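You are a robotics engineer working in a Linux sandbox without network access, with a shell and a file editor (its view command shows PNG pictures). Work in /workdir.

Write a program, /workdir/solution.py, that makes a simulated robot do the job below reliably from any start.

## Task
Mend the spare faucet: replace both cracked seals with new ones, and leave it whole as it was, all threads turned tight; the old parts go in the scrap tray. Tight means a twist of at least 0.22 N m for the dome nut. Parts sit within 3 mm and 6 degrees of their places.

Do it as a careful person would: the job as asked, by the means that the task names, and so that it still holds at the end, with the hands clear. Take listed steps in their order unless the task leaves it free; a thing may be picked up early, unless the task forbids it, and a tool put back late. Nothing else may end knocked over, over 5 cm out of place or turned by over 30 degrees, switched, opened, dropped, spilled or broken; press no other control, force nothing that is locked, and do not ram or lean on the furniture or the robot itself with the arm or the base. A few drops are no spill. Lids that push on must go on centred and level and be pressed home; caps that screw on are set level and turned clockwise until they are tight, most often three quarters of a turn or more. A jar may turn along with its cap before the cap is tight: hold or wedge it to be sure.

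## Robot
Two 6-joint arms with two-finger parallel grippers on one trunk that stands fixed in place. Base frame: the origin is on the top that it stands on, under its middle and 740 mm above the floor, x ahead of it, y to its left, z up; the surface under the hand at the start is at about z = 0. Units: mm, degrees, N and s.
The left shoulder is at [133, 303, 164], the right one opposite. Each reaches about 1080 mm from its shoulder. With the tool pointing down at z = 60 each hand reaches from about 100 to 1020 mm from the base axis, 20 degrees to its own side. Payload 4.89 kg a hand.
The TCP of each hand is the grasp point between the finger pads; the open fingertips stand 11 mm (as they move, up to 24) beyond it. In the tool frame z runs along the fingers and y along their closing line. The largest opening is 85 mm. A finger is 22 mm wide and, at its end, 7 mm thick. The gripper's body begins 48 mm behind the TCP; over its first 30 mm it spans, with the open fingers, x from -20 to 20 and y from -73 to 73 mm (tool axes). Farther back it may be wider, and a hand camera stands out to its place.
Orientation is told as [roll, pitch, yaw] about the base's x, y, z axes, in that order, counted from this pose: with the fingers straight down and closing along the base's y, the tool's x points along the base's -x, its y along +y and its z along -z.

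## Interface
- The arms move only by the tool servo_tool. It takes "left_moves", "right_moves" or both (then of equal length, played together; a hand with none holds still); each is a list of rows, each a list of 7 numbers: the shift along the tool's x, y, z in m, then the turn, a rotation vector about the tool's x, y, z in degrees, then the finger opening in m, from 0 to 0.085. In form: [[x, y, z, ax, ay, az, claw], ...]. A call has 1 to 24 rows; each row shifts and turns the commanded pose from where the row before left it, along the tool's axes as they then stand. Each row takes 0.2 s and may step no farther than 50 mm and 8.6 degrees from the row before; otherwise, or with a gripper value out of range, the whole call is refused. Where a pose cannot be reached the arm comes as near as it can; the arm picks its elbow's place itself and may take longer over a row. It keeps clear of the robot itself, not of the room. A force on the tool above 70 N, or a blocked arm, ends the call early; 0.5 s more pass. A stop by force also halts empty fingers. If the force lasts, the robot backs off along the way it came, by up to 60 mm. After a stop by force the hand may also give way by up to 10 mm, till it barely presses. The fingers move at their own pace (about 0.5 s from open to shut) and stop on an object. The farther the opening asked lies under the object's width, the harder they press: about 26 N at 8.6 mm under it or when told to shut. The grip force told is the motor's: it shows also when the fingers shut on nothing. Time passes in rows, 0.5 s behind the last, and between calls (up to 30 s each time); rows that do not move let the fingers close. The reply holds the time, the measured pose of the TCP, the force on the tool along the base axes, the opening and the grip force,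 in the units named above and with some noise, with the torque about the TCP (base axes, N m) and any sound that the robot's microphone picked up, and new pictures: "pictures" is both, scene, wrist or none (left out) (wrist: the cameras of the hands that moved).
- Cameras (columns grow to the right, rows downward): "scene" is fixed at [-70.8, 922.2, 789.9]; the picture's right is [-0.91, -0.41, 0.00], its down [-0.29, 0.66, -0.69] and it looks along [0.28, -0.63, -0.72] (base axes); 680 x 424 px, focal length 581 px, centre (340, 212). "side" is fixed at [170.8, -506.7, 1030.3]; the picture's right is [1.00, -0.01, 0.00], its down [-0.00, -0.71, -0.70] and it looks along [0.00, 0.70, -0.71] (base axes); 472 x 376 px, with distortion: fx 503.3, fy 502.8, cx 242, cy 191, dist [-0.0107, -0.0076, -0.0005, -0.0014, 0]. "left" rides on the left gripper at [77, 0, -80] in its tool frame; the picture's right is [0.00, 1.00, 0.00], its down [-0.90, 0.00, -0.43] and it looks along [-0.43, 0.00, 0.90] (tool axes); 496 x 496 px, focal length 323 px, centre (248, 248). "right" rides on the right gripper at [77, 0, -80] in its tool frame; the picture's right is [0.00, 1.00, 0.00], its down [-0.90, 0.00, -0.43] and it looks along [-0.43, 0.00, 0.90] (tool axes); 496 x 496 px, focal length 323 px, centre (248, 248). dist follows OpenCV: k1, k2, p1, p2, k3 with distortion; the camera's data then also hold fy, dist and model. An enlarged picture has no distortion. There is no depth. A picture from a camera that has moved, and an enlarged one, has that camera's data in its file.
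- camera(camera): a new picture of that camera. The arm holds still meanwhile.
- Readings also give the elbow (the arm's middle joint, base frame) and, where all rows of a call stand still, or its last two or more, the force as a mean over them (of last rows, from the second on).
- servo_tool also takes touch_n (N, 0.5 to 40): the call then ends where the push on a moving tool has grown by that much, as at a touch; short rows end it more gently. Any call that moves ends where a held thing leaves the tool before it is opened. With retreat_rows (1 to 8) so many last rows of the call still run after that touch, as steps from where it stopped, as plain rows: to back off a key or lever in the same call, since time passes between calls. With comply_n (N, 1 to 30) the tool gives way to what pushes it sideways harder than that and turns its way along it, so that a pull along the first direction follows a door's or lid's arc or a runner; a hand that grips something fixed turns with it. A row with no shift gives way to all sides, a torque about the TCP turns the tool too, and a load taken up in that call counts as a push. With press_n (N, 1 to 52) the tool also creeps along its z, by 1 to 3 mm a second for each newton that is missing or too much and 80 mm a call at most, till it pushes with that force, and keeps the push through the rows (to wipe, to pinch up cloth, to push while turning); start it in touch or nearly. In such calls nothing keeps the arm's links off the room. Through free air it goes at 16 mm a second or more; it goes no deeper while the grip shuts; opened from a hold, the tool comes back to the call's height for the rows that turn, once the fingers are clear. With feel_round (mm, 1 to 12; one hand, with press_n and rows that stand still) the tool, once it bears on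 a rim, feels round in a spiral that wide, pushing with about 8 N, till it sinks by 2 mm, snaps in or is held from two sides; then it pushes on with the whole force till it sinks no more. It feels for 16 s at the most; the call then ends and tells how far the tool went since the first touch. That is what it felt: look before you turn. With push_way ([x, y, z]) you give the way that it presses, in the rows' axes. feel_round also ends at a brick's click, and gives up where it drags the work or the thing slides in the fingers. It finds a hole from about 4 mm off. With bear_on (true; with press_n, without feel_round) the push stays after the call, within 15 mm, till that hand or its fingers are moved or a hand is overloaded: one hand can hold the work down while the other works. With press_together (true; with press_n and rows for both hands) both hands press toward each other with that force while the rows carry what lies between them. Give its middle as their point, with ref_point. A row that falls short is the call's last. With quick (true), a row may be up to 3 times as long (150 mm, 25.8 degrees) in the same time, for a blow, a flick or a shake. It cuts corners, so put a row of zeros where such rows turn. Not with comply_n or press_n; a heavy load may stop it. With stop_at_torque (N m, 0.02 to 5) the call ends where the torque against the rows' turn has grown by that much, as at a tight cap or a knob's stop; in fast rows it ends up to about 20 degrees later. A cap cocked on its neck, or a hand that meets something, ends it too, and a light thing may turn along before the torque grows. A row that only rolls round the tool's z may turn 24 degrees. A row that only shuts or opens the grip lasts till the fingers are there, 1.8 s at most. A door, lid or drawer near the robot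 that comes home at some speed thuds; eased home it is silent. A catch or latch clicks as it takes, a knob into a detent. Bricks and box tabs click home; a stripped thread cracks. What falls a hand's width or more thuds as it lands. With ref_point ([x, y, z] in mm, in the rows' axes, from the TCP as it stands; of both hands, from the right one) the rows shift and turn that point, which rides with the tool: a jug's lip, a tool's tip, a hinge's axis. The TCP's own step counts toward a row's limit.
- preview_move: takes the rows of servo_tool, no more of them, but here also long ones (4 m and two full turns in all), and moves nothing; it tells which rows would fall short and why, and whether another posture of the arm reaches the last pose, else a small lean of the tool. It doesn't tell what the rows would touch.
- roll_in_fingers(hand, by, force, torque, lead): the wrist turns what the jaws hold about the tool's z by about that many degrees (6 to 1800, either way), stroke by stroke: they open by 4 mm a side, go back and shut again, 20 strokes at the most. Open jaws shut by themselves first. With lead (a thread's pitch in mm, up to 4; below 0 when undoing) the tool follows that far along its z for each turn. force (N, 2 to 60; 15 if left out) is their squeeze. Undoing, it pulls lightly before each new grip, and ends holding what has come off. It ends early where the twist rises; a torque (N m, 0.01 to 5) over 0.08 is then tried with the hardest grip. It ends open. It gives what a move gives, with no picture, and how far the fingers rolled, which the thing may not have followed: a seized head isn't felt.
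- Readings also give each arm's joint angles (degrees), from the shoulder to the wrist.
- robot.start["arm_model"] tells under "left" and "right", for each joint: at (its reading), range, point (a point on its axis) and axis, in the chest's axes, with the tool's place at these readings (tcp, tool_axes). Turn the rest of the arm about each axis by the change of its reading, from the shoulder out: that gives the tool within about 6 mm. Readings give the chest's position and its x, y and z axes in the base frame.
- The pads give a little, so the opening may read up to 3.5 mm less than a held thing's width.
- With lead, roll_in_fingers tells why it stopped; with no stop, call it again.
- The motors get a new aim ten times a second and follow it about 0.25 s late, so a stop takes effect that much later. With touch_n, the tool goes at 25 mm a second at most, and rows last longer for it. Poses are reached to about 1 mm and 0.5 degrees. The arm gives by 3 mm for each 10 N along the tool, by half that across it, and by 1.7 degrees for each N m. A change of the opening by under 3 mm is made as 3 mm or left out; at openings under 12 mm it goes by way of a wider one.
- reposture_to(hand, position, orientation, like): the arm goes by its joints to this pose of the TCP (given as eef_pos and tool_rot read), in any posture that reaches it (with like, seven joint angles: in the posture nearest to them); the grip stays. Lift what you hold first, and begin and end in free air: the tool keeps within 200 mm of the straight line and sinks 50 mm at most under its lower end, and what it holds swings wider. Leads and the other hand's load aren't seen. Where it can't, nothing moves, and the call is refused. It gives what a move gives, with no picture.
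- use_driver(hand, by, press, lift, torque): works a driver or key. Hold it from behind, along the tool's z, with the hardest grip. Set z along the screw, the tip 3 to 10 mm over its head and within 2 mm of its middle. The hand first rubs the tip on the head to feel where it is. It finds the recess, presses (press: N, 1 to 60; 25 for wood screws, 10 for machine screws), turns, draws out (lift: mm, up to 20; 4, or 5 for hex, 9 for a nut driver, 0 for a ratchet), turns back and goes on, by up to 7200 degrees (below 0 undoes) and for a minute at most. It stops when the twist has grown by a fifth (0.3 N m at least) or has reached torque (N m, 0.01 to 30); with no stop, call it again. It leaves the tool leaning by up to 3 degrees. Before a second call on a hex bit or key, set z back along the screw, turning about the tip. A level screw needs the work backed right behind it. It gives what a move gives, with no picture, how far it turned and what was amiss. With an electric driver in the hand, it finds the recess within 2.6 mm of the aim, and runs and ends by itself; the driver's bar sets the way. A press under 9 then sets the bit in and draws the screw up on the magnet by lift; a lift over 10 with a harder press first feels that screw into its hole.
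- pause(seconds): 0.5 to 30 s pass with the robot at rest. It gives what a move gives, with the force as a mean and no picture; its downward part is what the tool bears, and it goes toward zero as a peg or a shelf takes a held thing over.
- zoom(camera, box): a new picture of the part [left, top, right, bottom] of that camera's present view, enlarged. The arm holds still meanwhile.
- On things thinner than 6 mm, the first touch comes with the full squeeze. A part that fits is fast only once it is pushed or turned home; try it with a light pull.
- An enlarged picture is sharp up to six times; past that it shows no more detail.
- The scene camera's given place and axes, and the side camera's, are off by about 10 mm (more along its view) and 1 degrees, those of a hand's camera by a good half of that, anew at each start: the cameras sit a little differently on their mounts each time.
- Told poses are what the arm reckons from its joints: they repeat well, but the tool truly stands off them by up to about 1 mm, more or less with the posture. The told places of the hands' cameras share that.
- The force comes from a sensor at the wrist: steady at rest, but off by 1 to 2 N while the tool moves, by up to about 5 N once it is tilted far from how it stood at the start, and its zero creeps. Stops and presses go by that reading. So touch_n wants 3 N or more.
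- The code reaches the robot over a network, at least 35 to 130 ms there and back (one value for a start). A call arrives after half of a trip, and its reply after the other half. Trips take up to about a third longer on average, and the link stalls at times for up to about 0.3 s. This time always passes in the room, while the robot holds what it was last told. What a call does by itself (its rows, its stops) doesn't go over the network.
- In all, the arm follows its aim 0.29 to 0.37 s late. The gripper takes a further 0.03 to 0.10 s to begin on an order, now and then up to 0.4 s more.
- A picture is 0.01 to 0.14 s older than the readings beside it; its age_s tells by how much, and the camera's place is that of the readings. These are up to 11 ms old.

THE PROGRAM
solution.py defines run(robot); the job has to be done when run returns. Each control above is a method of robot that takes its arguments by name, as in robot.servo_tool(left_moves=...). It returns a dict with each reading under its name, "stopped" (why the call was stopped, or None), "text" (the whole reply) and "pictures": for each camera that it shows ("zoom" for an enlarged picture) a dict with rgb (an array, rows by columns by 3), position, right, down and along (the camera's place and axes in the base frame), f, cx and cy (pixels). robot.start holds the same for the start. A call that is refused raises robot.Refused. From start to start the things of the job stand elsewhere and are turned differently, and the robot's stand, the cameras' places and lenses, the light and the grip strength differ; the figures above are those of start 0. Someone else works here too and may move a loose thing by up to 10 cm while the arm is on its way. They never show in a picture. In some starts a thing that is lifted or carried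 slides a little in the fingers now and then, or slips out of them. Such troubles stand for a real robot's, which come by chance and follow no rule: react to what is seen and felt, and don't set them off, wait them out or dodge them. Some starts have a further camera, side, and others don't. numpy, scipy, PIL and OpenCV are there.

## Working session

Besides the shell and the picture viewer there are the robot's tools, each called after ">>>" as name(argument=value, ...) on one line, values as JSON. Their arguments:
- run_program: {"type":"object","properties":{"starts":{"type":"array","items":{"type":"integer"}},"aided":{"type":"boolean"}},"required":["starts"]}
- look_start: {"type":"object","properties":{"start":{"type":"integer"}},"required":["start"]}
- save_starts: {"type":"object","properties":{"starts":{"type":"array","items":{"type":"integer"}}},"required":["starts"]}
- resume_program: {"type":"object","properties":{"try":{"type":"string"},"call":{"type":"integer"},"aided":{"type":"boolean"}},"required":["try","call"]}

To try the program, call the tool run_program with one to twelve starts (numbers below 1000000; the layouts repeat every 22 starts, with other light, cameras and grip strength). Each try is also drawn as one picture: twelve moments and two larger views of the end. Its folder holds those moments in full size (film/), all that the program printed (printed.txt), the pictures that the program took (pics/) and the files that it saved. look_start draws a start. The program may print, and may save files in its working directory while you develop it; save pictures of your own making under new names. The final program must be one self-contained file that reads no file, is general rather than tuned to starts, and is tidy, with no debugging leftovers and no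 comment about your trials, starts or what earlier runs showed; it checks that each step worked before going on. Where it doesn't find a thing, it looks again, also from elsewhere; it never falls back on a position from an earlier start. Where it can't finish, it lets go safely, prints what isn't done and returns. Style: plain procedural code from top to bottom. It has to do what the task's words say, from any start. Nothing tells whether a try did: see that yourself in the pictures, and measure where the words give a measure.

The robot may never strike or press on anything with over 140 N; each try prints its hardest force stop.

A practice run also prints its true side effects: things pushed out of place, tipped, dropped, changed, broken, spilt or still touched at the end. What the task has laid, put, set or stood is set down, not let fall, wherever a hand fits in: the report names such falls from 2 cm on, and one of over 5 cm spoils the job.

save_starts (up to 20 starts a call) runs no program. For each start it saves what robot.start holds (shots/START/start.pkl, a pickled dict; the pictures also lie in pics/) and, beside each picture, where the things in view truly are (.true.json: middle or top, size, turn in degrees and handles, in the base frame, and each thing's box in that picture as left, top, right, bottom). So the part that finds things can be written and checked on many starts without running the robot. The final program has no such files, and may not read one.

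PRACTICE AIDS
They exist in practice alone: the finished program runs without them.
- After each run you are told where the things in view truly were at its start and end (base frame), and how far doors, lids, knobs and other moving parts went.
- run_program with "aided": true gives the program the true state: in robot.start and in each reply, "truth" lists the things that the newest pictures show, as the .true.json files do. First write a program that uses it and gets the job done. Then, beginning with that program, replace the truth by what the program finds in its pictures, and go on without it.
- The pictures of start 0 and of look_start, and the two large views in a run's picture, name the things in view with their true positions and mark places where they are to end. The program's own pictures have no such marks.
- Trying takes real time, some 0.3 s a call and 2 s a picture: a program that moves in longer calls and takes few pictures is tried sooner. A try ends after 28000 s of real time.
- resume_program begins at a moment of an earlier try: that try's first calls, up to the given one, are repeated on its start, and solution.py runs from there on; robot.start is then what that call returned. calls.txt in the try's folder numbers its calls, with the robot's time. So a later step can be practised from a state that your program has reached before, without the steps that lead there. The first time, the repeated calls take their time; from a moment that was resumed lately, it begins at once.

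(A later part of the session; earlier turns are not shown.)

```bash
cd /workdir && ls && sh build.sh && wc -l solution.py src/*.py && cat build.sh
```

```text
bexp.sh
build.sh
e1.py
ed.py
exp.py
lab.py
last.sh
lg.sh
lib0.py
map.py
mont.py
o.png
off.py
old
old2
pics
runs
shots
solution.py
src
start0
t1.py
t10.py
t11.py
t2.py
t3.py
t4.py
t5.py
t6.py
t7.py
t8.py
t9.py
t_kin.py
t_or.py
tl.sh
tr.py
trace.txt
vis.py
  1731 solution.py
   213 src/core.py
    33 src/dev.py
    22 src/exp0.py
    10 src/exp1.py
   200 src/motion.py
   367 src/sight.py
   810 src/task.py
   108 src/things.py
  3494 total
cat src/core.py src/things.py src/motion.py src/sight.py src/dev.py src/task.py > solution.py
```

```bash
cd /workdir && cat src/core.py src/things.py
```

```text
"""Replace both seals of the spare faucet with the left arm. Lengths in mm, angles in degrees."""
from collections import defaultdict
from contextlib import suppress
from itertools import product
from types import SimpleNamespace

import cv2
import numpy as np
from scipy.ndimage import gaussian_filter, map_coordinates, maximum_filter
from scipy.optimize import least_squares, minimize
from scipy.spatial.distance import cdist
from scipy.spatial.transform import Rotation

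X, Y, Z = np.eye(3)

# The arm: link lengths, sideways offset of the wrist, and the hand camera in the tool frame.
UPPER_ARM, FOREARM, WRIST_LINK, WRIST_OFFSET, TOOL_LENGTH = 425.0, 393.0, 100.0, 134.0, 242.0
JOINT_LOW = np.array([-165, -88, 8, -60, 15, -168])
JOINT_HIGH = np.array([165, 105, 157.3, 265, 165, 168])
CAMERA_PLACE, CAMERA_LEAN = np.array([77.0, 0.0, -80.0]), 25.5

MARGIN, SAFE_SWING, FAR_WALL, SIDE_WALL = 8.0, 22.0, 725.0, 1180.0

# Where the camera is pointed to see the table in the left arm's reach, and that table in cells.
SWEEP = ((260, 650), (260, 550), (480, 350), (480, 350), (280, 300), (250, 0), (100, 220))
TABLE_CELLS = np.array(list(product(range(0, 800, 5), range(-200, 1050, 5), [0])), float)
BLUE, RED, YELLOW = np.array([[-1.0, 0.0, 1.0], [1.0, -1.0, 0.0], [0.0, 1.0, -1.0]])

# The faucet, in heights above the table. The spout's frame is at the foot of its hub, x along the tube.
CAP_REACH, CAP_HEIGHT, CAP_RADIUS = 100.0, 76.7, 6.5
LOWER_SEAT, HUB_FOOT, UPPER_SEAT, NUT_FOOT, STUD_TOP = 44.0, 50.0, 92.0, 102.0, 115.5
RING_RADIUS, RING_BORE, RING_HEIGHT = 18.0, 13.5, 10.0
NUT_RADIUS, NUT_BORE, NUT_WALL, NUT_HEIGHT, THREAD_PITCH = 20.0, 10.0, 16.0, 27.0, 1.5
HUB_RADIUS, HUB_NECK, HUB_BORE, HUB_HEIGHT, TUBE_RADIUS = 23.0, 19.5, 13.0, 43.0, 10.0
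TUBE = np.array([[15, 0, 19.5], [40, 0, 27], [62, 0, 34.5], [130, 0, 65], [143, 0, 64], [151, 0, 58], [153, 0, 46],
                 [153, 0, 32]])
TUBE_GRIP, TUBE_MIDDLE = np.array([50.0, 0.0, 32.0]), np.array([117.0, 0.0, 61.5])
TUBE_SLOPE, SPOUT_SAG = 24.0, 2.0
TRAY_HALF, TRAY_FLOOR, TRAY_RIM = np.array([62.0, 47.0]), 4.0, 22.0
LEAFLET = np.array([[-210, -96, 5], [210, -96, 5], [210, 48, 267], [-210, 48, 267]])
TIGHTEN_TO = 0.3

S = SimpleNamespace()


class Trouble(Exception):
    """A step went wrong."""


# ---------------------------------------------------------------- geometry

def turn(axis, angle):
    return Rotation.from_rotvec(np.asarray(axis, float) * angle, degrees=True).as_matrix()


def heading(angle):
    return np.array([np.cos(np.radians(angle)), np.sin(np.radians(angle)), 0.0])


def bearing(vector):
    return np.degrees(np.arctan2(vector[1], vector[0]))


def wrap(angle):
    return (angle + 180) % 360 - 180


def at_height(point, z):
    return np.array([point[0], point[1], z], float)


def flat_distance(a, b):
    return np.hypot(a[0] - b[0], a[1] - b[1])


def downward(yaw, lean=0.0):
    """Tool axes, fingers down. A lean turns about the closing line and takes the wrist toward yaw."""
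    return turn(Z, yaw) @ turn(Y, lean) @ np.diag([-1.0, 1.0, -1.0])


def fingertip(opening):
    """How far the fingertips stand beyond the TCP."""
    return np.interp(opening, [20, 36, 46, 60, 85], [23.3, 22.3, 21.0, 18.2, 10.0])


def swung(pose, centre, angle, rise=0.0):
    """The pose turned about the upright line through centre."""
    spin = turn(Z, angle)
    return centre + spin @ (pose[0] - centre) + rise * Z, spin @ pose[1]


def within(frame, pose):
    """A pose that is given in a frame, in the base frame."""
    return frame[0] + frame[1] @ pose[0], frame[1] @ pose[1]


def inverse(frame):
    return -frame[1].T @ frame[0], frame[1].T


def shifted(pose, shift):
    return pose[0] + shift, pose[1]


def drawn_back(pose, distance):
    return shifted(pose, -distance * pose[1][:, 2])


def line(start, end, step=35.0, twist=8.0):
    """Poses along the straight way from start to end, one for each row."""
    spin = Rotation.from_matrix(start[1].T @ end[1]).as_rotvec(degrees=True)
    count = int(max(1, np.ceil(np.linalg.norm(end[0] - start[0]) / step), np.ceil(np.linalg.norm(spin) / twist)))
    return [(start[0] + (end[0] - start[0]) * k / count, start[1] @ turn(spin, k / count))
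            for k in range(1, count + 1)]


def balls(start, end, radius, spacing=None):
    """A rod as a row of balls (x, y, z, radius)."""
    count = int(np.linalg.norm(np.subtract(end, start)) / (spacing or radius)) + 2
    return np.column_stack([np.linspace(start, end, count), np.full(count, float(radius))])


def placed(shape, origin, axes):
    return np.column_stack([origin + shape[:, :3] @ axes.T, shape[:, 3]])


def gap(these, those):
    return (cdist(these[:, :3], those[:, :3]) - these[:, 3:] - those[:, 3]).min()


# ---------------------------------------------------------------- model of the left arm

def arm_points(joints):
    """The arm's sideways axis, its elbow, two wrist points and the tool's pose at these joint angles."""
    ahead, side = heading(-joints[0]), heading(-joints[0] - 90)
    upper, fore, link = np.radians([joints[1], joints[1] + joints[2], joints[1] + joints[2] - joints[3] + 90])
    elbow = S.shoulder + UPPER_ARM * (np.sin(upper) * ahead + np.cos(upper) * Z)
    first = elbow + FOREARM * (np.sin(fore) * ahead + np.cos(fore) * Z)
    axis = np.sin(link) * ahead + np.cos(link) * Z
    wrist = first + WRIST_OFFSET * side + WRIST_LINK * axis
    along = turn(axis, joints[4] - 90) @ np.cross(axis, side)
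    across = turn(along, -joints[5]) @ -axis
    axes = np.column_stack([across, np.cross(along, across), along])
    return side, elbow, first, wrist, (wrist + TOOL_LENGTH * along, axes)


def joints_for(pose):
    """Joint angles for a tool pose with the elbow up, or None where it is out of reach."""
    along = pose[1][:, 2]
    wrist = pose[0] - TOOL_LENGTH * along - S.shoulder
    radius = np.hypot(wrist[0], wrist[1])
    if radius < WRIST_OFFSET + 25:
        return None
    swing = bearing(wrist) + np.degrees(np.arcsin(WRIST_OFFSET / radius))
    ahead, side = heading(swing), heading(swing - 90)
    axis = np.cross(side, along)
    axis /= np.linalg.norm(axis)
    first = wrist - WRIST_LINK * axis
    out, up = first @ ahead, first[2]
    cosine = (out ** 2 + up ** 2 - UPPER_ARM ** 2 - FOREARM ** 2) / (2 * UPPER_ARM * FOREARM)
    if abs(cosine) > 1:
        return None
    bend = np.arccos(cosine)
    upper = np.arctan2(out, up) - np.arctan2(FOREARM * np.sin(bend), UPPER_ARM + FOREARM * cosine)
    link = np.arctan2(axis @ ahead, axis[2])
    across = pose[1][:, 0]
    roll = np.arctan2(np.cross(axis, across) @ along, -axis @ across)
    joints = np.degrees([-np.radians(swing), upper, bend, upper + bend - link + np.pi / 2,
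                         np.arccos(along @ side), roll])
    return joints if np.all(joints > JOINT_LOW) and np.all(joints < JOINT_HIGH) else None


def hand_shape(opening):
    """The hand as balls in the tool frame: the fingers, and the rest with the camera."""
    half, tip = opening / 2, fingertip(opening)
    finger = [(-6, half + 4, tip - 5, 5), (6, half + 4, tip - 5, 5), (0, half + 6, tip - 20, 10),
              (0, half + 12, tip - 42, 15)]
    knuckle = [(0, half / 2 + 28, -45, 20), (0, half / 2 + 30, -68, 20)]
    body = [(0, 0, -85, 38), (0, 0, -120, 42), (0, 0, -160, 42), (-42, 0, -102, 22), (82, 0, -92, 25),
            (48, 0, -125, 22)]
    mirror = np.array([1, -1, 1, 1])
    return np.vstack([finger, finger * mirror]), np.vstack([knuckle, knuckle * mirror, body])


def arm_shape(joints):
    """The arm as balls: its column, shoulder and upper arm, which the hand can meet; and all that moves."""
    side, elbow, first, wrist, tool = arm_points(joints)
    second = first + WRIST_OFFSET * side
    upper = balls(S.shoulder + 138 * side, elbow + 138 * side, 56, 45)
    near = np.vstack([balls(at_height(S.shoulder, 20), S.shoulder + 10 * Z, 66),
                      balls(S.shoulder + 60 * side, S.shoulder + 160 * side, 64, 35), upper])
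    return near, np.vstack([balls(S.shoulder + 95 * side, S.shoulder + 138 * side, 82), upper,
                            balls(elbow, first, 48, 50), balls(first - 20 * side, second, 50),
                            balls(second - 0.25 * (wrist - second), wrist, 52),
                            balls(wrist - 20 * tool[1][:, 2], wrist + 50 * tool[1][:, 2], 50)])


def clearance(pose, opening, ignore=(), load=None):
    """Least distance of the arm from the room and from itself. Hand and load may come close to what is ignored."""
    joints = joints_for(pose)
    if joints is None:
        return -100.0
    near, arm = arm_shape(joints)
    fingers, body = (placed(shape, *pose) for shape in hand_shape(opening))
    hand = np.vstack([fingers, body] + ([] if load is None else [placed(load, *pose)]))
    return min([gap(hand, near) - 24, (body[:, 2] - body[:, 3]).min(), (arm[:, 2] - arm[:, 3]).min()]
               + [gap(arm if name in ignore else np.vstack([arm, hand]), shape) for name, shape in S.room.items()])


def arm_room(pose):
    """Least distance of the arm, without the hand, from the room at this pose."""
    joints = joints_for(pose)
    return np.inf if joints is None else gap(arm_shape(joints)[1], np.vstack(list(S.room.values())))


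# ---------------------------------------------------------------- models of the things

def wire(corners, spacing, radius=0.0):
    """An outline along the corners: rows of point, direction, and the offset of a rod's flank."""
    rows = []
    for a, b in zip(np.array(corners, float), np.array(corners[1:], float)):
        count = max(1, round(np.linalg.norm(b - a) / spacing))
        rows += [[*(a + (b - a) * (k + 0.5) / count), *(b - a) / np.linalg.norm(b - a), flank]
                 for k in range(count) for flank in {radius, -radius}]
    return np.array(rows)


def circle(radius, height, count=16):
    return np.array([[*(radius * heading(angle) + height * Z), *heading(angle + 90), 0]
                     for angle in np.arange(count) * 360 / count])


def turned(outline, axes, shift=(0, 0, 0)):
    return np.column_stack([outline[:, :3] @ axes.T + shift, outline[:, 3:6] @ axes.T, outline[:, 6]])


def rods(corners, radius):
    return np.vstack([balls(a, b, radius) for a, b in zip(corners, corners[1:])])


def way_to_lie(outline, score, dip=0.0, height=0.0, onto=0, tilts=(0, 0)):
    """The outline and the least score of its fit; the dip of the thing's x axis and the height of its origin; and
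    for a fallen thing the roll to bring it to, with the tilts of the hand that takes it up and sets it down."""
    return SimpleNamespace(outline=np.vstack(outline), score=score, dip=dip, height=height, onto=onto, tilts=tilts)


def kinds_of_things():
    """Each kind's shape, how it is searched for and gripped, and how it lies when rolled about its x axis."""
    rims = [circle(radius, height) for radius in (RING_RADIUS, RING_BORE) for height in (1, RING_HEIGHT)]
    seal = SimpleNamespace(shape=np.array([[0, 0, 5, RING_RADIUS]]), step=4,
                           widths=(10, 39), opening=48, squeeze=22.5, grip=5 * Z, slope=0, flips=(90, -90),
                           lies={0: way_to_lie(rims, 0.32), 90: way_to_lie(rims, 0.4, 0, RING_RADIUS, 0, (30, -30))})
    dome = [[NUT_RADIUS * np.cos(a), 0, NUT_WALL + (NUT_HEIGHT - NUT_WALL) * np.sin(a)] for a in np.linspace(0, np.pi, 7)]
    knurl = [wire(NUT_RADIUS * heading(angle) + np.outer([2, NUT_WALL - 2], Z), 4) for angle in range(45, 136, 15)]
    flank = [circle(NUT_RADIUS, 0)[1:8], circle(NUT_RADIUS, NUT_WALL)[2:7], wire([0 * Z, NUT_WALL * Z], 5, NUT_RADIUS),
             wire(dome, 8), *knurl]
    nut = SimpleNamespace(shape=np.array([[0, 0, 12, NUT_RADIUS + 3]]), step=4,
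                          widths=(37, 43), opening=56, squeeze=25, grip=9 * Z, slope=0, flips=(90, -90),
                          lies={0: way_to_lie([circle(NUT_RADIUS, NUT_WALL, 24)], 0.27),
                                90: way_to_lie(flank, 0.34, 0, NUT_RADIUS, 0, (33, -33)),
                                180: way_to_lie([circle(NUT_RADIUS, 0, 24), circle(NUT_BORE, 0)], 0.42, 0, NUT_HEIGHT, 90, (50, -39))})
    tube = np.vstack([wire(TUBE[1:5], 14, offset) for offset in (1.5, 6.5, TUBE_RADIUS)])
    neck = circle(HUB_NECK, HUB_HEIGHT)
    flank = [tube, neck, circle(HUB_RADIUS, 0), wire([8 * Z, HUB_HEIGHT * Z], 7, HUB_NECK + 1),
             wire(TUBE[-3:], 6, TUBE_RADIUS + 1), turned(circle(TUBE_RADIUS + 1, 0, 10), np.eye(3), TUBE[-1])]
    spout = SimpleNamespace(shape=np.vstack([balls(18 * Z, 24 * Z, HUB_RADIUS + 3), rods(TUBE, TUBE_RADIUS + 1)]),
                            step=6,
                            widths=(17, 25), opening=42, squeeze=0, grip=TUBE_GRIP, slope=TUBE_SLOPE, flips=(0, 180),
                            lies={0: way_to_lie([tube, neck, circle(HUB_BORE, HUB_HEIGHT)], 0.38, 13, 5.2),
                                  94: way_to_lie(flank, 0.3, 2.8, HUB_RADIUS, 0, (32, -50)),
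                                  -94: way_to_lie(flank, 0.3, 2.8, HUB_RADIUS, 0, (32, -50))})
    x, y = TRAY_HALF
    sides = [[[12 - x, s * y, TRAY_RIM], [x - 12, s * y, TRAY_RIM]] for s in (-1, 1)]
    ends = [[[s * x, 12 - y, TRAY_RIM], [s * x, y - 12, TRAY_RIM]] for s in (-1, 1)]
    tray = SimpleNamespace(shape=rods([[x, y, 14], [x, -y, 14], [-x, -y, 14], [-x, y, 14], [x, y, 14]], 8),
                           step=8, lies={0: way_to_lie([wire(side, 12) for side in sides + ends], 0.4)})
    return {'new seal': seal, 'old seal': seal, 'nut': nut, 'spout': spout, 'tray': tray}


KINDS = kinds_of_things()


def lying(name, spot=0 * Z, yaw=0, roll=0):
    """The frame of a thing that lies on the table."""
    lie = KINDS[name].lies[roll]
    return at_height(spot, lie.height), turn(Z, yaw) @ turn(Y, lie.dip) @ turn(X, roll)


def note_loose(name, spot, yaw, roll=0):
    """Remember where a thing lies on the table. Seals are too low to be in the way."""
    S.places[name].append(spot)
    if 'seal' not in name:
        S.room[name] = placed(KINDS[name].shape, *lying(name, spot, yaw, roll))


def spout_on_post(height=HUB_FOOT, dip=0.0):
    """The frame of the spout with its hub this high on the post, sagging about the hub's middle."""
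    axes = turn(Z, S.spout_yaw) @ turn(Y, dip)
    return at_height(S.post, height) + (Z - axes[:, 2]) * HUB_HEIGHT / 2, axes


def note_spout(yaw, height=HUB_FOOT):
    """Remember that the spout is on the post, at this yaw."""
    S.spout_yaw = yaw
    S.room['spout'] = placed(rods(TUBE, TUBE_RADIUS + 1.5), *spout_on_post(height))


def note_faucet(post, along):
    side = np.cross(Z, along)
    board = [balls(post + s * side - 145 * along + 10 * Z, post + s * side + 145 * along + 10 * Z, 16)
             for s in (-32, 0, 32)]
    handles = [balls(post + s * along + 35 * Z, post + s * along + 55 * Z, 27) for s in (-CAP_REACH, CAP_REACH)]
    S.room['faucet'] = np.vstack(board + handles)
    S.room['post'] = balls(post + 30 * Z, post + 108 * Z, 22, 12)


def note_surroundings():
    """The walls behind and beside the table, and the mast between the arms."""
    S.room['walls'] = np.array([[FAR_WALL + 1e5, 500, 200, 1e5], [400, SIDE_WALL + 1e5, 200, 1e5]])
    S.room['mast'] = np.vstack([balls([0, 0, 20], [0, 0, 50], 50), balls([-90, 0, 75], [60, 0, 75], 32),
                                balls([-10, 0, 80], [-110, 20, 850], 32), [[-90, 20, 850, 75]]])
```

```bash
cd /workdir && cat src/motion.py src/dev.py
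```

```text
# ---------------------------------------------------------------- moving

def act(name, **arguments):
    S.now = getattr(S.robot, name)(**arguments)


def tool_pose(hand='left'):
    spin = Rotation.from_euler('xyz', S.now[hand + '_tool_rot'], degrees=True).as_matrix()
    return np.array(S.now[hand + '_eef_pos']), spin @ downward(0)


def tool_yaw():
    return bearing(tool_pose()[1][:, 1]) - 90


def force():
    return np.array(S.now['left_ft_force'])


def steps(start, poses):
    """Shift and turn from each pose to the next, in the tool's axes."""
    return [[*(a[1].T @ (b[0] - a[0]) / 1000), *Rotation.from_matrix(a[1].T @ b[1]).as_rotvec(degrees=True)]
            for a, b in zip([start] + poses, poses)]


def play(moves, **options):
    """Play the rows at the present opening. True if a touch or a twist ended them early."""
    for first in range(0, len(moves), 24):
        rows = np.array(moves[first:first + 24], float)
        act('servo_tool', left_moves=[[*row, S.opening / 1000] for row in rows.tolist()], **options)
        for row in rows:
            S.aim = S.aim[0] + S.aim[1] @ row[:3] * 1000, S.aim[1] @ turn(row[3:], 1)
        trace(options)  # DEV
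        point, axes = tool_pose()
        if 'press_n' in options:
            S.aim = shifted(S.aim, (point - S.aim[0]) @ axes[:, 2] * axes[:, 2])
        astray = np.linalg.norm(point - S.aim[0]) > 1.2 or np.abs(axes - S.aim[1]).max() > 0.01
        if S.now['stopped'] or astray and rows[:, :6].any() and np.linalg.norm(force()) < 5:
            S.aim = point, axes
        if 'out of reach' in S.now['text'] or 'blocked' in (S.now['stopped'] or ''):
            S.aim = point, axes
            raise Trouble('the arm could not get there')
        if S.now['stopped']:
            return True
    return False


def fingers(opening):
    S.opening = opening
    play([[0] * 6])


def rest():
    """Stand still for a moment and give the mean force."""
    play([[0] * 6] * 2)
    return force()


def follow(poses, **options):
    """Go through the poses. True if the tool touched something on the way."""
    if min(arm_room(pose) for pose in poses) < min(0, arm_room(S.aim)) - 2:
        raise Trouble('the arm would touch something')
    while play(steps(S.aim, poses), **options):
        if 'left the tool' not in S.now['stopped']:
            return True
        check_load()
        nearest = int(np.argmin([np.linalg.norm(pose[0] - tool_pose()[0]) for pose in poses]))
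        poses = line(S.aim, poses[nearest]) + poses[nearest + 1:]
    return False


def move(pose, step=35.0):
    if follow(line(S.aim, pose, step)):
        raise Trouble('the hand met something')


def feel(pose, push=4.0, step=4.0):
    """Go slowly toward the pose. True if the tool touched something first."""
    return follow(line(S.aim, pose, step), touch_n=push)


def rise(height, step=35.0):
    move(shifted(S.aim, height * Z), step)


def back_off(distance):
    move(drawn_back(S.aim, distance))


def roll(angle, pitch=0.0, step=18.0, **options):
    """Turn about the tool's own axis, clockwise from above, and follow a thread of that pitch."""
    count = int(abs(angle) / (step + 0.01)) + 1
    return play([[0, 0, pitch * angle / 360 / count / 1000, 0, 0, angle / count]] * count, **options)


def check_load():
    """Make sure that what was picked up is still between the fingers."""
    if S.load is not None and not holds(*KINDS[S.load.name].widths):
        name, S.load = S.load.name, None
        S.places[name].append(at_height(tool_pose()[0], 0))
        raise Trouble(f'the {name} is not in the fingers')


def holds(least, most):
    return least < S.now['left_gripper_width'] < most and S.now['left_gripper_force'] > 1.5


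def joint_way(start, end):
    """Poses from start to end with all joints turning evenly, close enough together for one row each."""
    first, last = joints_for(start), joints_for(end)
    if first is None or last is None:
        return None
    count = int(np.abs(last - first).max() / 8) + 1
    while True:
        way = [arm_points(first + (last - first) * k / count)[-1] for k in range(1, count)] + [end]
        sizes = np.array(steps(start, way))
        if np.linalg.norm(sizes[:, :3], axis=1).max() < 0.04 and np.linalg.norm(sizes[:, 3:], axis=1).max() < 8.2:
            return way
        count += 1 + count // 6


def travel(goal):
    """Take the lowest way to the goal that keeps clear of the room and of the arm itself."""
    start, load = S.aim, S.load and S.load.shape
    needed = min(2 * MARGIN, clearance(start, S.opening, load=load), clearance(goal, S.opening, load=load)) - 2
    best, widest = None, min(needed, 0) - 0.1
    for height, slant in product((0, 120, 170, 220, 280, 340, 420), (False, True)):
        ends = [shifted(pose, (-pose[1][:, 2] if slant else Z) * max(0, height - pose[0][2])) for pose in (start, goal)]
        way = joint_way(*ends)
        if way is None:
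            continue
        way = line(start, ends[0]) + way + line(ends[1], goal)
        room = min(clearance(pose, S.opening, load=load) for pose in way)
        if room > widest:
            best, widest = way, room
        if widest >= needed:
            break
    if best is None:
        raise Trouble('there is no clear way for the arm')
    if follow(best):
        raise Trouble('the hand met something on its way')
    check_load()


def roomiest(options, room, enough=3 * MARGIN):
    """The first of the options that has enough room, else the one with most."""
    best, widest = None, MARGIN / 2
    for option in options:
        free = room(option)
        if free >= enough:
            return option
        if free > widest:
            best, widest = option, free
    if best is None:
        raise Trouble('there is no room for the hand')
    return best


def yaws_from_here(spacing=15):
    """All yaws of the tool: first the nearest to its present one, and after a failure others."""
    now = tool_yaw() + 50 * S.failures
    return sorted(range(-180, 180, spacing), key=lambda yaw: abs(wrap(yaw - now)))


def clear_sweep(room):
    """Least and greatest yaw of the longest sweep of the tool that has room all along."""
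    yaws = np.arange(-180, 180, 5)
    free = np.tile([room(yaw) > MARGIN for yaw in yaws], 2)
    best, length = (0, 0), 0
    for index, clear in enumerate(free):
        length = length + 1 if clear else 0
        if length - 1 > (best[1] - best[0]) / 5:
            best = (5 * (index - length + 1) - 180, 5 * index - 180)
    return best


def park_right_arm():
    start = tool_pose('right')
    base = np.array(S.now['chest position']) + S.robot.start['arm_model']['right']['point'][0]
    high = at_height(start[0], max(start[0][2], 430)), start[1]
    way = line(start, high, 45) + line(high, (at_height(base + [330, 60, 0], high[0][2]), start[1]), 45)
    act('servo_tool', right_moves=[[*map(float, step), 0.085] for step in steps(start, way)][:24])


def unfold_left_arm():
    """Where the arm starts bent over backward, fold it up above its base and swing it round behind."""
    joints, usual = np.delete(S.now['left_joint angles'], 2), joints_for(tool_pose())
    if usual is not None and abs(usual[0] - joints[0]) < 10:
        return
    folded, front = np.array([joints[0], -40, 80, 40, 90, joints[5]]), np.array([0, -40, 80, 40, 90, 0])
    stations = [*np.linspace(joints, folded, 3)[1:], *np.linspace(folded, front, 5)[1:], [0, -25, 85, 60, 90, 0]]
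    for station in stations:
        point, axes = arm_points(station)[-1]
        angles = Rotation.from_matrix(axes @ downward(0)).as_euler('xyz', degrees=True)
        act('reposture_to', hand='left', position=point.tolist(), orientation=angles.tolist(),
            like=np.insert(np.array(station, float), 2, 0).tolist())
        S.aim = tool_pose()
        log('reposture', S.now['left_joint angles'], S.now['stopped'])  # DEV


# ---- DEV
import pickle
np.set_printoptions(precision=1, suppress=True, linewidth=200)
TRACE = open('trace.txt', 'w')
def plain(v):
    if isinstance(v, (float, np.floating)): return '%.2f' % v
    if isinstance(v, np.ndarray): return str(np.round(v, 1).tolist())
    if isinstance(v, (list, tuple)): return '[' + ', '.join(map(plain, v)) + ']'
    if isinstance(v, dict): return '{' + ', '.join(f'{k}: {plain(x)}' for k, x in v.items()) + '}'
    return str(v)
def log(*a):
    TRACE.write('# ' + ' '.join(map(plain, a)) + '\n'); TRACE.flush()
def trace(options):
    n = S.now
    TRACE.write(f"{n['time_s']} p{n['left_eef_pos']} r{n['left_tool_rot']} F{n['left_ft_force']} T{n['left_torque']} w{n['left_gripper_width']}/{n['left_gripper_force']} q{n['left_joint angles'][0]} e{np.round(tool_pose()[0] - S.aim[0], 1).tolist()} {options or ''} {(n['stopped'] or '')[:70]}"
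                + ''.join(' | ' + l[:150] for l in n['text'].split('\n') if not l.startswith(('time_s', 'left_', 'right_', 'chest', 'left joints', 'stopped', 'right joints'))) + '\n'); TRACE.flush()
def named(T, name):
    return [t for t in T if t['name'] == name]
KEPT = []
def keep(reply):
    picture = {k: v for k, v in reply['pictures']['left'].items() if k != 'rgb'}
    KEPT.append(dict(picture=picture, pose=tool_pose(), opening=S.now['left_gripper_width'], truth=reply.get('truth', []),
                     mount=S.mount_error.copy(), room=dict(S.room), time=S.now['time_s']))
    pickle.dump(KEPT, open('views.pkl', 'wb'))
    log('view', len(KEPT) - 1, tool_pose()[0])
TRUE_NAMES = {'new seal': 'seal', 'old seal': 'cracked seal', 'nut': 'dome nut', 'spout': 'swivel spout', 'tray': 'fix scrap'}
def true_place(name, near):
    T = [t for k in KEPT[-2:] for t in named(k['truth'], TRUE_NAMES[name])]
    if not T: return ''
    t = min(T, key=lambda t: flat_distance(t.get('centre', t.get('top')), near))
    return 'TRUE', t.get('centre', t.get('top')), t['yaw'], t.get('tilt')
```

```bash
cd /workdir && cat src/sight.py
```

```text
# ---------------------------------------------------------------- the hand camera

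def camera_frame(view, error=None):
    """Place and axes of the hand camera at a view, set right by the error of its mount."""
    error = S.mount_error if error is None else error
    return view.place + view.axes @ error[:3], view.axes @ turn(error[3:], 1)


def project(view, points, error=None):
    """Pixels (column + i row) at which a view shows points, and pixels to the mm there."""
    place, axes = camera_frame(view, error)
    local = (points - place) @ axes
    scale = view.focal / np.maximum(local[..., 2], 1.0)
    return (local[..., 0] + 1j * local[..., 1]) * scale + view.centre, scale


def unproject(view, pixel, height):
    place, axes = camera_frame(view)
    ray = axes @ [(pixel - view.centre).real, (pixel - view.centre).imag, view.focal]
    return place + ray * (height - place[2]) / ray[2]


def sample(image, pixels, order=1):
    return map_coordinates(image, [pixels.imag, pixels.real], order=order)


def blurred(image, width):
    return gaussian_filter(image, (width, width, 0)[:image.ndim])


def tints(views, points):
    """The log colours at these points in each of the views, counted from the grey of the table."""
    return np.vstack([np.column_stack([sample(view.light[..., channel], project(view, points)[0])
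                                       for channel in range(3)]) - view.grey for view in views])


def view_of(picture, pose, opening):
    """A picture with its log colours, the part that the arm leaves free, and its edges (angles doubled)."""
    view = SimpleNamespace(place=np.array(picture['position']), focal=picture['f'],
                           axes=np.column_stack([picture['right'], picture['down'], picture['along']]),
                           centre=picture['cx'] + 1j * picture['cy'] - (0.5 + 0.5j),
                           light=blurred(np.log(picture['rgb'].astype(np.float32) + 20), 0.8))
    joints, (tips, body) = joints_for(pose), hand_shape(opening)
    own = np.vstack([placed(tips + [0, 0, 0, 4], *pose), placed(body[:4], *pose)]
                    + ([] if joints is None else [arm_shape(joints)[0]]))
    view.free = np.ones(view.light.shape[:2], np.float32)
    for pixel, scale, radius in zip(*project(view, own[:, :3]), own[:, 3]):
        if scale < 10:
            cv2.circle(view.free, (int(pixel.real), int(pixel.imag)), int(radius * scale), 0, -1)
    light = view.light[view.free > 0]
    view.grey = np.median(light - light[:, 1:2], axis=0) + np.median(light[:, 1])
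    slope = np.gradient(view.light, axis=1) + 1j * np.gradient(view.light, axis=0)
    view.contrast = (np.abs(slope) ** 2).sum(axis=2)
    view.edges = view.free * (slope ** 2).sum(axis=2) / (view.contrast + 20 * np.quantile(view.contrast, 0.3) + 1e-6)
    return view


def note_bare_table(view):
    """Mark the cells of the table that a view sees steeply from above as bare or not."""
    pixels = project(view, TABLE_CELLS)[0]
    rays = TABLE_CELLS - view.place
    seen = (sample(view.free, pixels, 0) > 0) & (np.hypot(rays[:, 0], rays[:, 1]) < 0.75 * view.place[2])
    S.bare[seen] = sample(maximum_filter(view.contrast, 3), pixels[seen], 0) < 0.008


def bare_table(body):
    under = (cdist(TABLE_CELLS[:, :2], body[:, :2]) < body[:, 3]).any(axis=1)
    return under.any() and S.bare[under].mean() > 0.97


def take_view():
    reply = S.robot.camera(camera='left')
    keep(reply)  # DEV
    view = view_of(reply['pictures']['left'], tool_pose(), S.now['left_gripper_width'])
    note_bare_table(view)
    return view


def look_at(target, distance, yaw=None, tilt=0, apart=(), swing=180):
    """Take a view of the target, about at this yaw and tilt, away from some other views and within a swing."""
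    def room(option):
        axes = downward(option[0], CAMERA_LEAN + option[1])
        camera = target - distance * axes @ turn(Y, -CAMERA_LEAN)[:, 2]
        pose = camera - axes @ CAMERA_PLACE, axes
        joints = joints_for(pose)
        if joints is None or -joints[0] > swing or any(
                np.linalg.norm(camera - view.place) < 0.3 * distance for view in apart):
            return -1
        poses[option] = pose
        hidden = gap(balls(target + 10 * Z, camera, 15), np.vstack([arm_shape(joints)[0], S.room['mast']])) < 0
        return -1 if hidden else clearance(pose, S.opening, load=S.load and S.load.shape)
    poses, yaw = {}, tool_yaw() if yaw is None else yaw
    options = sorted(product(range(-180, 180, 15), range(-45, 46, 15)),
                     key=lambda option: abs(wrap(option[0] - yaw)) / 8 + abs(option[1] - tilt))
    travel(poses[roomiest(options, room)])
    return take_view()


# ---------------------------------------------------------------- fitting outlines to edges

def match(view, edges, outline, origins, order=1):
    """How well the edges of a view follow the outline at each of the origins, from 0 to 1."""
    points = origins[..., None, :] + outline[:, :3]
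    pixels, scale = project(view, points)
    way = project(view, points + outline[:, 3:6])[0] - pixels
    way /= np.abs(way) + 1e-9
    return -(sample(edges, pixels + 1j * way * scale * outline[:, 6], order) * way.conj() ** 2).real.mean(axis=-1)


def softened(view, near, step):
    """The edges of a view, spread so that a search in these steps near a point does not miss them."""
    return blurred(view.edges, max(0.8, 0.45 * step * view.focal / np.linalg.norm(view.place - near)))


def minimum(cost, start, step):
    simplex = start + step * (np.eye(len(start) + 1, len(start)) - 0.25)
    return minimize(cost, start, method='Nelder-Mead', options=dict(initial_simplex=simplex, xatol=step / 15, fatol=1)).x


def refine(views, outline, origin, yaw, step=4.0, turning=True):
    """Shift and turn an outline, in ever finer steps, to where it fits best."""
    def score(x):
        shape = turned(outline, turn(Z, yaw + lever * x[2]))
        return np.mean([match(view, edges, shape, origin + x * [1, 1, 0]) for view, edges in zip(views, fields)])
    lever, best = np.degrees(turning / np.linalg.norm(outline[:, :2], axis=1).mean()), np.zeros(3)
    for size in np.geomspace(step, 1.5, 2 + int(step / 8)):
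        fields = [softened(view, origin, size) for view in views]
        best = minimum(lambda x: -score(x), best, size)
    return SimpleNamespace(origin=origin + best * [1, 1, 0], yaw=yaw + lever * best[2], score=score(best))


def places_round(centre, reach, step):
    span = np.arange(-reach, reach + 1, step)
    return np.array([[centre[0] + x, centre[1] + y, 0.0] for x, y in product(span, span)])


def search(views, outline, origins, step, yaws, count):
    """The best few fits of an outline that begin at any of these origins and yaws, the best first."""
    scores = np.zeros((len(yaws), len(origins)))
    for view in views:
        edges = softened(view, origins.mean(axis=0), step)
        seen = sample(view.free, project(view, origins + outline[:, 2].mean() * Z)[0], 0) > 0
        for row, yaw in zip(scores, yaws):
            row[seen] += match(view, edges, turned(outline, turn(Z, yaw)), origins[seen], 0)
    fits = []
    while len(fits) < count and scores.max() > 0:
        row, column = np.unravel_index(scores.argmax(), scores.shape)
        fits.append(refine(views, outline, origins[column], yaws[row], step, turning=len(yaws) > 1))
        scores[:, np.linalg.norm(origins - origins[column], axis=1) < max(20, 2.5 * step)] = 0
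    return sorted(fits, key=lambda fit: -fit.score)


# ---------------------------------------------------------------- finding the loose things

def has_colour_of(name, views, fit):
    """The tray is red, the new seals are black and the old ones browner than all round them; the nut is neither."""
    if name == 'tray':
        return np.quantile(tints(views, fit.origin + circle(40, TRAY_FLOOR)[:, :3]) @ RED, 0.7) > 0.3
    foot, axes = lying(name, fit.origin, fit.yaw, fit.roll)
    wall = np.vstack([circle((RING_RADIUS + RING_BORE) / 2, height, 24)[:, :3] for height in (5, RING_HEIGHT)])
    wall = tints(views, foot + wall @ axes.T)
    table = tints(views, fit.origin + circle(RING_RADIUS + 12, 0, 24)[:, :3])
    brown = np.median(wall @ YELLOW) - np.quantile(table @ YELLOW, 0.85) > 0.07
    dark = np.median(wall) - np.quantile(table, 0.06 if fit.roll else 0.5) < -0.45
    grey = np.quantile(wall @ YELLOW, 0.75) < 0.11 and np.median(wall @ RED) < 0.3
    return {'new seal': grey and dark, 'old seal': brown, 'nut': grey and not dark, 'spout': True}[name]


def darkest(views, origin):
    """Where a black seal covers the darkest pixels. Shadows mislead this less than they do its edges."""
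    def brightness(shift):
        return sum(sample(view.light[..., 1], project(view, origin + [*shift, 0] + body)[0]).mean() for view in views)
    body = np.vstack([circle(radius, height, 24)[:, :3] for radius in (14.5, 17) for height in (2, 5, 8)])
    return origin + [*minimum(brightness, np.zeros(2), 3), 0]


def is_open(name, places):
    """Whether nothing else that is known stands at these places, and they are near enough to belong to this job."""
    others = [shape for other, shape in S.room.items() if other not in (name, 'tray')]
    others = np.vstack(others + [[[*S.shoulder, 66]]])
    others = others[others[:, 2] - others[:, 3] < 60]
    free = (cdist(places[:, :2], others[:, :2]) - others[:, 3]).min(axis=1) > 2
    return free & (flat_distance(places.T, S.post) < 680)


def sightings(name, views, centre, reach, rolls=(0,)):
    """The places within reach of the centre at which the views show such a thing, the likeliest first."""
    kind, fits = KINDS[name], []
    origins = places_round(centre, reach, kind.step)
    origins = origins[is_open(name, origins)]
    for roll in rolls if len(origins) else ():
        foot, axes = lying(name, roll=roll)
        outline = turned(kind.lies[roll].outline, axes, foot)
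        size = np.linalg.norm(outline[:, :2], axis=1).mean()
        yaws = (0,) if size < 30 and roll != 90 else np.arange(0, 360, np.degrees(1.3 * kind.step / size))
        for fit in search(views, outline, origins, kind.step, yaws, 3 + int(reach / 30)):
            fit.outline, fit.roll, fit.worth = outline, roll, fit.score / kind.lies[roll].score
            fit.middle = fit.origin + turn(Z, fit.yaw) @ outline[:, :3].mean(axis=0)
            fits.append(fit)
    fits.sort(key=lambda fit: -fit.worth - 0.6 * (fit.roll != 0 and name == 'nut'))
    log('  sight', name, [(f.origin[:2].round().tolist(), round(float(f.yaw)), f.roll, round(float(f.score), 2), int(has_colour_of(name, views, f)), int(is_open(name, f.middle[None])[0])) for f in fits[:3]])  # DEV
    return [fit for fit in fits if fit.worth > 1 and has_colour_of(name, views, fit) and is_open(name, fit.middle[None])]


def look_round(guess):
    """Views of the table from ever new sides: first at the guess, then round it, then all over."""
    views = []
    around = [guess + 200 * heading(way) for way in range(0, 360, 60)]
    for index, target in enumerate([guess] * 3 + around + 2 * [at_height(place, 0) for place in SWEEP]):
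        try:
            views = views[-6:] + [look_at(target, 430 if index else 340, apart=views)]
        except Trouble:
            get_clear()
            continue
        yield views[-1]


def locate(name, guess, wanted):
    """Find a loose thing, and measure its place and the way it lies in two close views."""
    tried, rolls = [], list(KINDS[name].lies)
    for view in look_round(at_height(guess, 0)):
        found = sightings(name, [view], unproject(view, view.centre, 0), int(0.6 * view.place[2]), rolls)
        for rough in sorted(found, key=lambda fit: flat_distance(fit.origin, guess) > 25)[:3]:
            if not wanted(rough) or sum(flat_distance(rough.middle, place) < 15 for place in tried) > 1:
                continue
            tried.append(rough.middle)
            try:
                close = [look_at(rough.middle, 250)]
                close.append(look_at(rough.middle, 250, rough.yaw + 90 if name == 'spout' else None, -15, close))
            except Trouble:
                get_clear()
                close = [view]
            for fit in sightings(name, close, rough.origin, 6 * KINDS[name].step, rolls)[:1]:
                fit.views = close
                if name == 'new seal' and fit.roll == 0:
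                    fit.origin = darkest(close, fit.origin)
                log('located', name, fit.origin, fit.yaw, fit.roll, fit.score, true_place(name, fit.origin))  # DEV
                return fit
    raise Trouble(f'the {name} is nowhere to be seen')


def find(name, wanted=lambda fit: True):
    """Look for a loose thing, beginning where it was last known to be."""
    fit = locate(name, S.places[name].pop() if S.places[name] else S.post, wanted)
    note_loose(name, fit.origin, fit.yaw, fit.roll)
    return fit


def check_still_there(name, fit):
    """Look again from where the hand is, to make sure that a thing has not been moved."""
    view = take_view()
    again = refine([view], fit.outline, fit.origin, fit.yaw, turning=False)
    share = sample(view.free, project(view, fit.origin + fit.outline[:, :3] @ turn(Z, fit.yaw).T)[0]).mean()
    log('again', name, again.origin - fit.origin, again.score, share)  # DEV
    if again.score < 0.6 * KINDS[name].lies[fit.roll].score * share:
        raise Trouble(f'the {name} is no longer where it was')


# ---------------------------------------------------------------- the first look round

def cap_spots(view, colour):
    """Pixels of the spots of a cap's size that have more of a colour than all round them."""
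    size = CAP_RADIUS * view.focal / np.linalg.norm(view.place - unproject(view, view.centre, CAP_HEIGHT))
    tint = (view.light @ colour).astype(np.float32)
    span = np.arange(-int(1.8 * size), int(1.8 * size) + 1)
    offsets = span + 1j * span[:, None]
    smooth = blurred(tint, 0.4 * size)
    excess = (smooth - cv2.dilate(smooth, (abs(abs(offsets) - 1.7 * size) < 0.7).astype(np.uint8))) * view.free
    spots = []
    for row, column in np.argwhere((excess == maximum_filter(excess, len(span))) & (excess > 0.16)):
        pixels = column + 1j * row + offsets[abs(offsets) < 1.5 * size]
        inside = sample(tint, pixels) > smooth[row, column] - 0.6 * excess[row, column]
        if inside.any():
            spots.append(pixels[inside].mean())
    return spots


def spot_caps(views):
    """The blue and the red cap of the faucet's handles: the pair that most views show at the right distance."""
    pairs = np.array([[unproject(view, blue, CAP_HEIGHT), unproject(view, red, CAP_HEIGHT)] for view in views
                      for blue, red in product(cap_spots(view, BLUE), cap_spots(view, RED))]).reshape(-1, 2, 3)
    pairs = pairs[np.abs(np.linalg.norm(pairs[:, 1] - pairs[:, 0], axis=1) - 2 * CAP_REACH) < 12]
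    alike = cdist(pairs.reshape(-1, 6), pairs.reshape(-1, 6)) < 45
    if len(pairs) == 0 or alike.sum(axis=1).max() < 2:
        raise Trouble('the faucet is nowhere to be seen')
    return pairs[alike[alike.sum(axis=1).argmax()]].mean(axis=0)


def measure_faucet(views):
    """Fit the places of the caps and the error of the camera's mount to all views."""
    def misfit(x):
        caps = x[6:].reshape(2, 3)
        misses = np.array([project(view, caps[cap], x[:6])[0] - spot for view, cap, spot in sights])
        return np.concatenate([misses.real, misses.imag, x[:3] / 15, x[3:6] / 1.5, caps[:, 2] - CAP_HEIGHT,
                               [np.linalg.norm(caps[1] - caps[0]) - 2 * CAP_REACH]])
    spots = [(view, cap, spot) for view in views for cap in (0, 1) for spot in cap_spots(view, (BLUE, RED)[cap])]
    guess = np.append(S.mount_error, spot_caps(views))
    for gate in (22, 8, 3):
        expected = [project(view, guess[6:].reshape(2, 3)[cap], guess[:6]) for view, cap, _ in spots]
        sights = [spot for spot, (pixel, scale) in zip(spots, expected) if abs(spot[2] - pixel) < gate * scale]
        if len(sights) < 4:
            raise Trouble('the faucet is not seen well enough')
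        guess = least_squares(misfit, guess, loss='soft_l1', f_scale=0.5).x
    S.mount_error, (blue, red) = guess[:6], guess[6:].reshape(2, 3)
    S.post = at_height((blue + red) / 2, 0)
    note_faucet(S.post, heading(bearing(red - blue)))
    log('faucet', len(sights), guess)  # DEV
    measure_spout(views)


def fit_on_post(views, outline, heights, dips):
    """The yaw, height and dip at which an outline of the spout fits best on the post, and the score of that fit."""
    middles = S.post + np.outer(np.add(heights, HUB_HEIGHT / 2), Z)
    outline, options = turned(outline, np.eye(3), -HUB_HEIGHT / 2 * Z), list(product(range(-180, 180), dips))
    fields = [softened(view, middles[0], 2) for view in views]
    scores = np.array([np.mean([match(view, edges, turned(outline, turn(Z, yaw) @ turn(Y, dip)), middles)
                                for view, edges in zip(views, fields)], axis=0) for yaw, dip in options])
    best, level = np.unravel_index(scores.argmax(), scores.shape)
    log('spout', options[best], heights[level], scores.max())  # DEV
    return SimpleNamespace(yaw=options[best][0], dip=options[best][1], height=heights[level], score=scores.max())


def measure_spout(views):
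    """Find the yaw of the spout that is at home on its post."""
    fit = fit_on_post(views, wire(TUBE[1:6], 8, TUBE_RADIUS), [HUB_FOOT], [0])
    if fit.score < 0.1:
        raise Trouble('the spout is not to be seen')
    note_spout(fit.yaw)


def measure_leaflet(views):
    """Find the leaflet that leans behind the work, to keep the arm off it."""
    outline, extra = wire(LEAFLET[[0, 1, 2, 3, 0]], 30), []
    for _ in range(3):
        fit = search(views + extra, outline, places_round([450, 380], 300, 12), 12, range(-135, -44, 3), 12)[0]
        extra.append(look_at(fit.origin + 110 * Z, 480, 0, -15, extra, SAFE_SWING))
        again = refine(extra[-1:], outline, fit.origin, fit.yaw)
        log('leaflet', fit.origin, fit.yaw, fit.score, again.score)  # DEV
        if again.score > 0.38:
            break
    corners = fit.origin + LEAFLET @ turn(Z, fit.yaw).T
    S.room['leaflet'] = np.vstack([balls(foot, top, 14, 20) for foot, top in zip(np.linspace(corners[0], corners[1], 22),
                                                                                 np.linspace(corners[3], corners[2], 22))])


def survey():
    """Look over the table from high up, with the shoulder kept off the work, and then closely at the faucet."""
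    S.room['leaflet'] = balls([540, -600, 110], [540, 900, 110], 180)
    rise(max(0, 380 - S.aim[0][2]))
    for place in SWEEP:
        S.views.append(look_at(at_height(place, 50), 470, apart=S.views, swing=SAFE_SWING))
    measure_faucet(S.views)
    measure_leaflet(S.views)
    close = []
    for yaw, tilt, distance in ((0, 15, 300), (-90, 15, 240), (180, -15, 250), (120, -15, 300), (60, 0, 240)):
        close.append(look_at(S.post + 70 * Z, distance, yaw, tilt))
    measure_faucet(S.views + close)
    for name, count in (('tray', 1), ('new seal', 2)):
        fits = [fit for view in S.views for fit in sightings(name, [view], unproject(view, view.centre, 0), 300)]
        places = []
        for fit in sorted(fits, key=lambda fit: -fit.score):
            if all(flat_distance(fit.origin, place) > 30 for place in places):
                places.append(fit.origin)
        S.places[name] = places[:count][::-1]
    log('places', S.places)  # DEV
```

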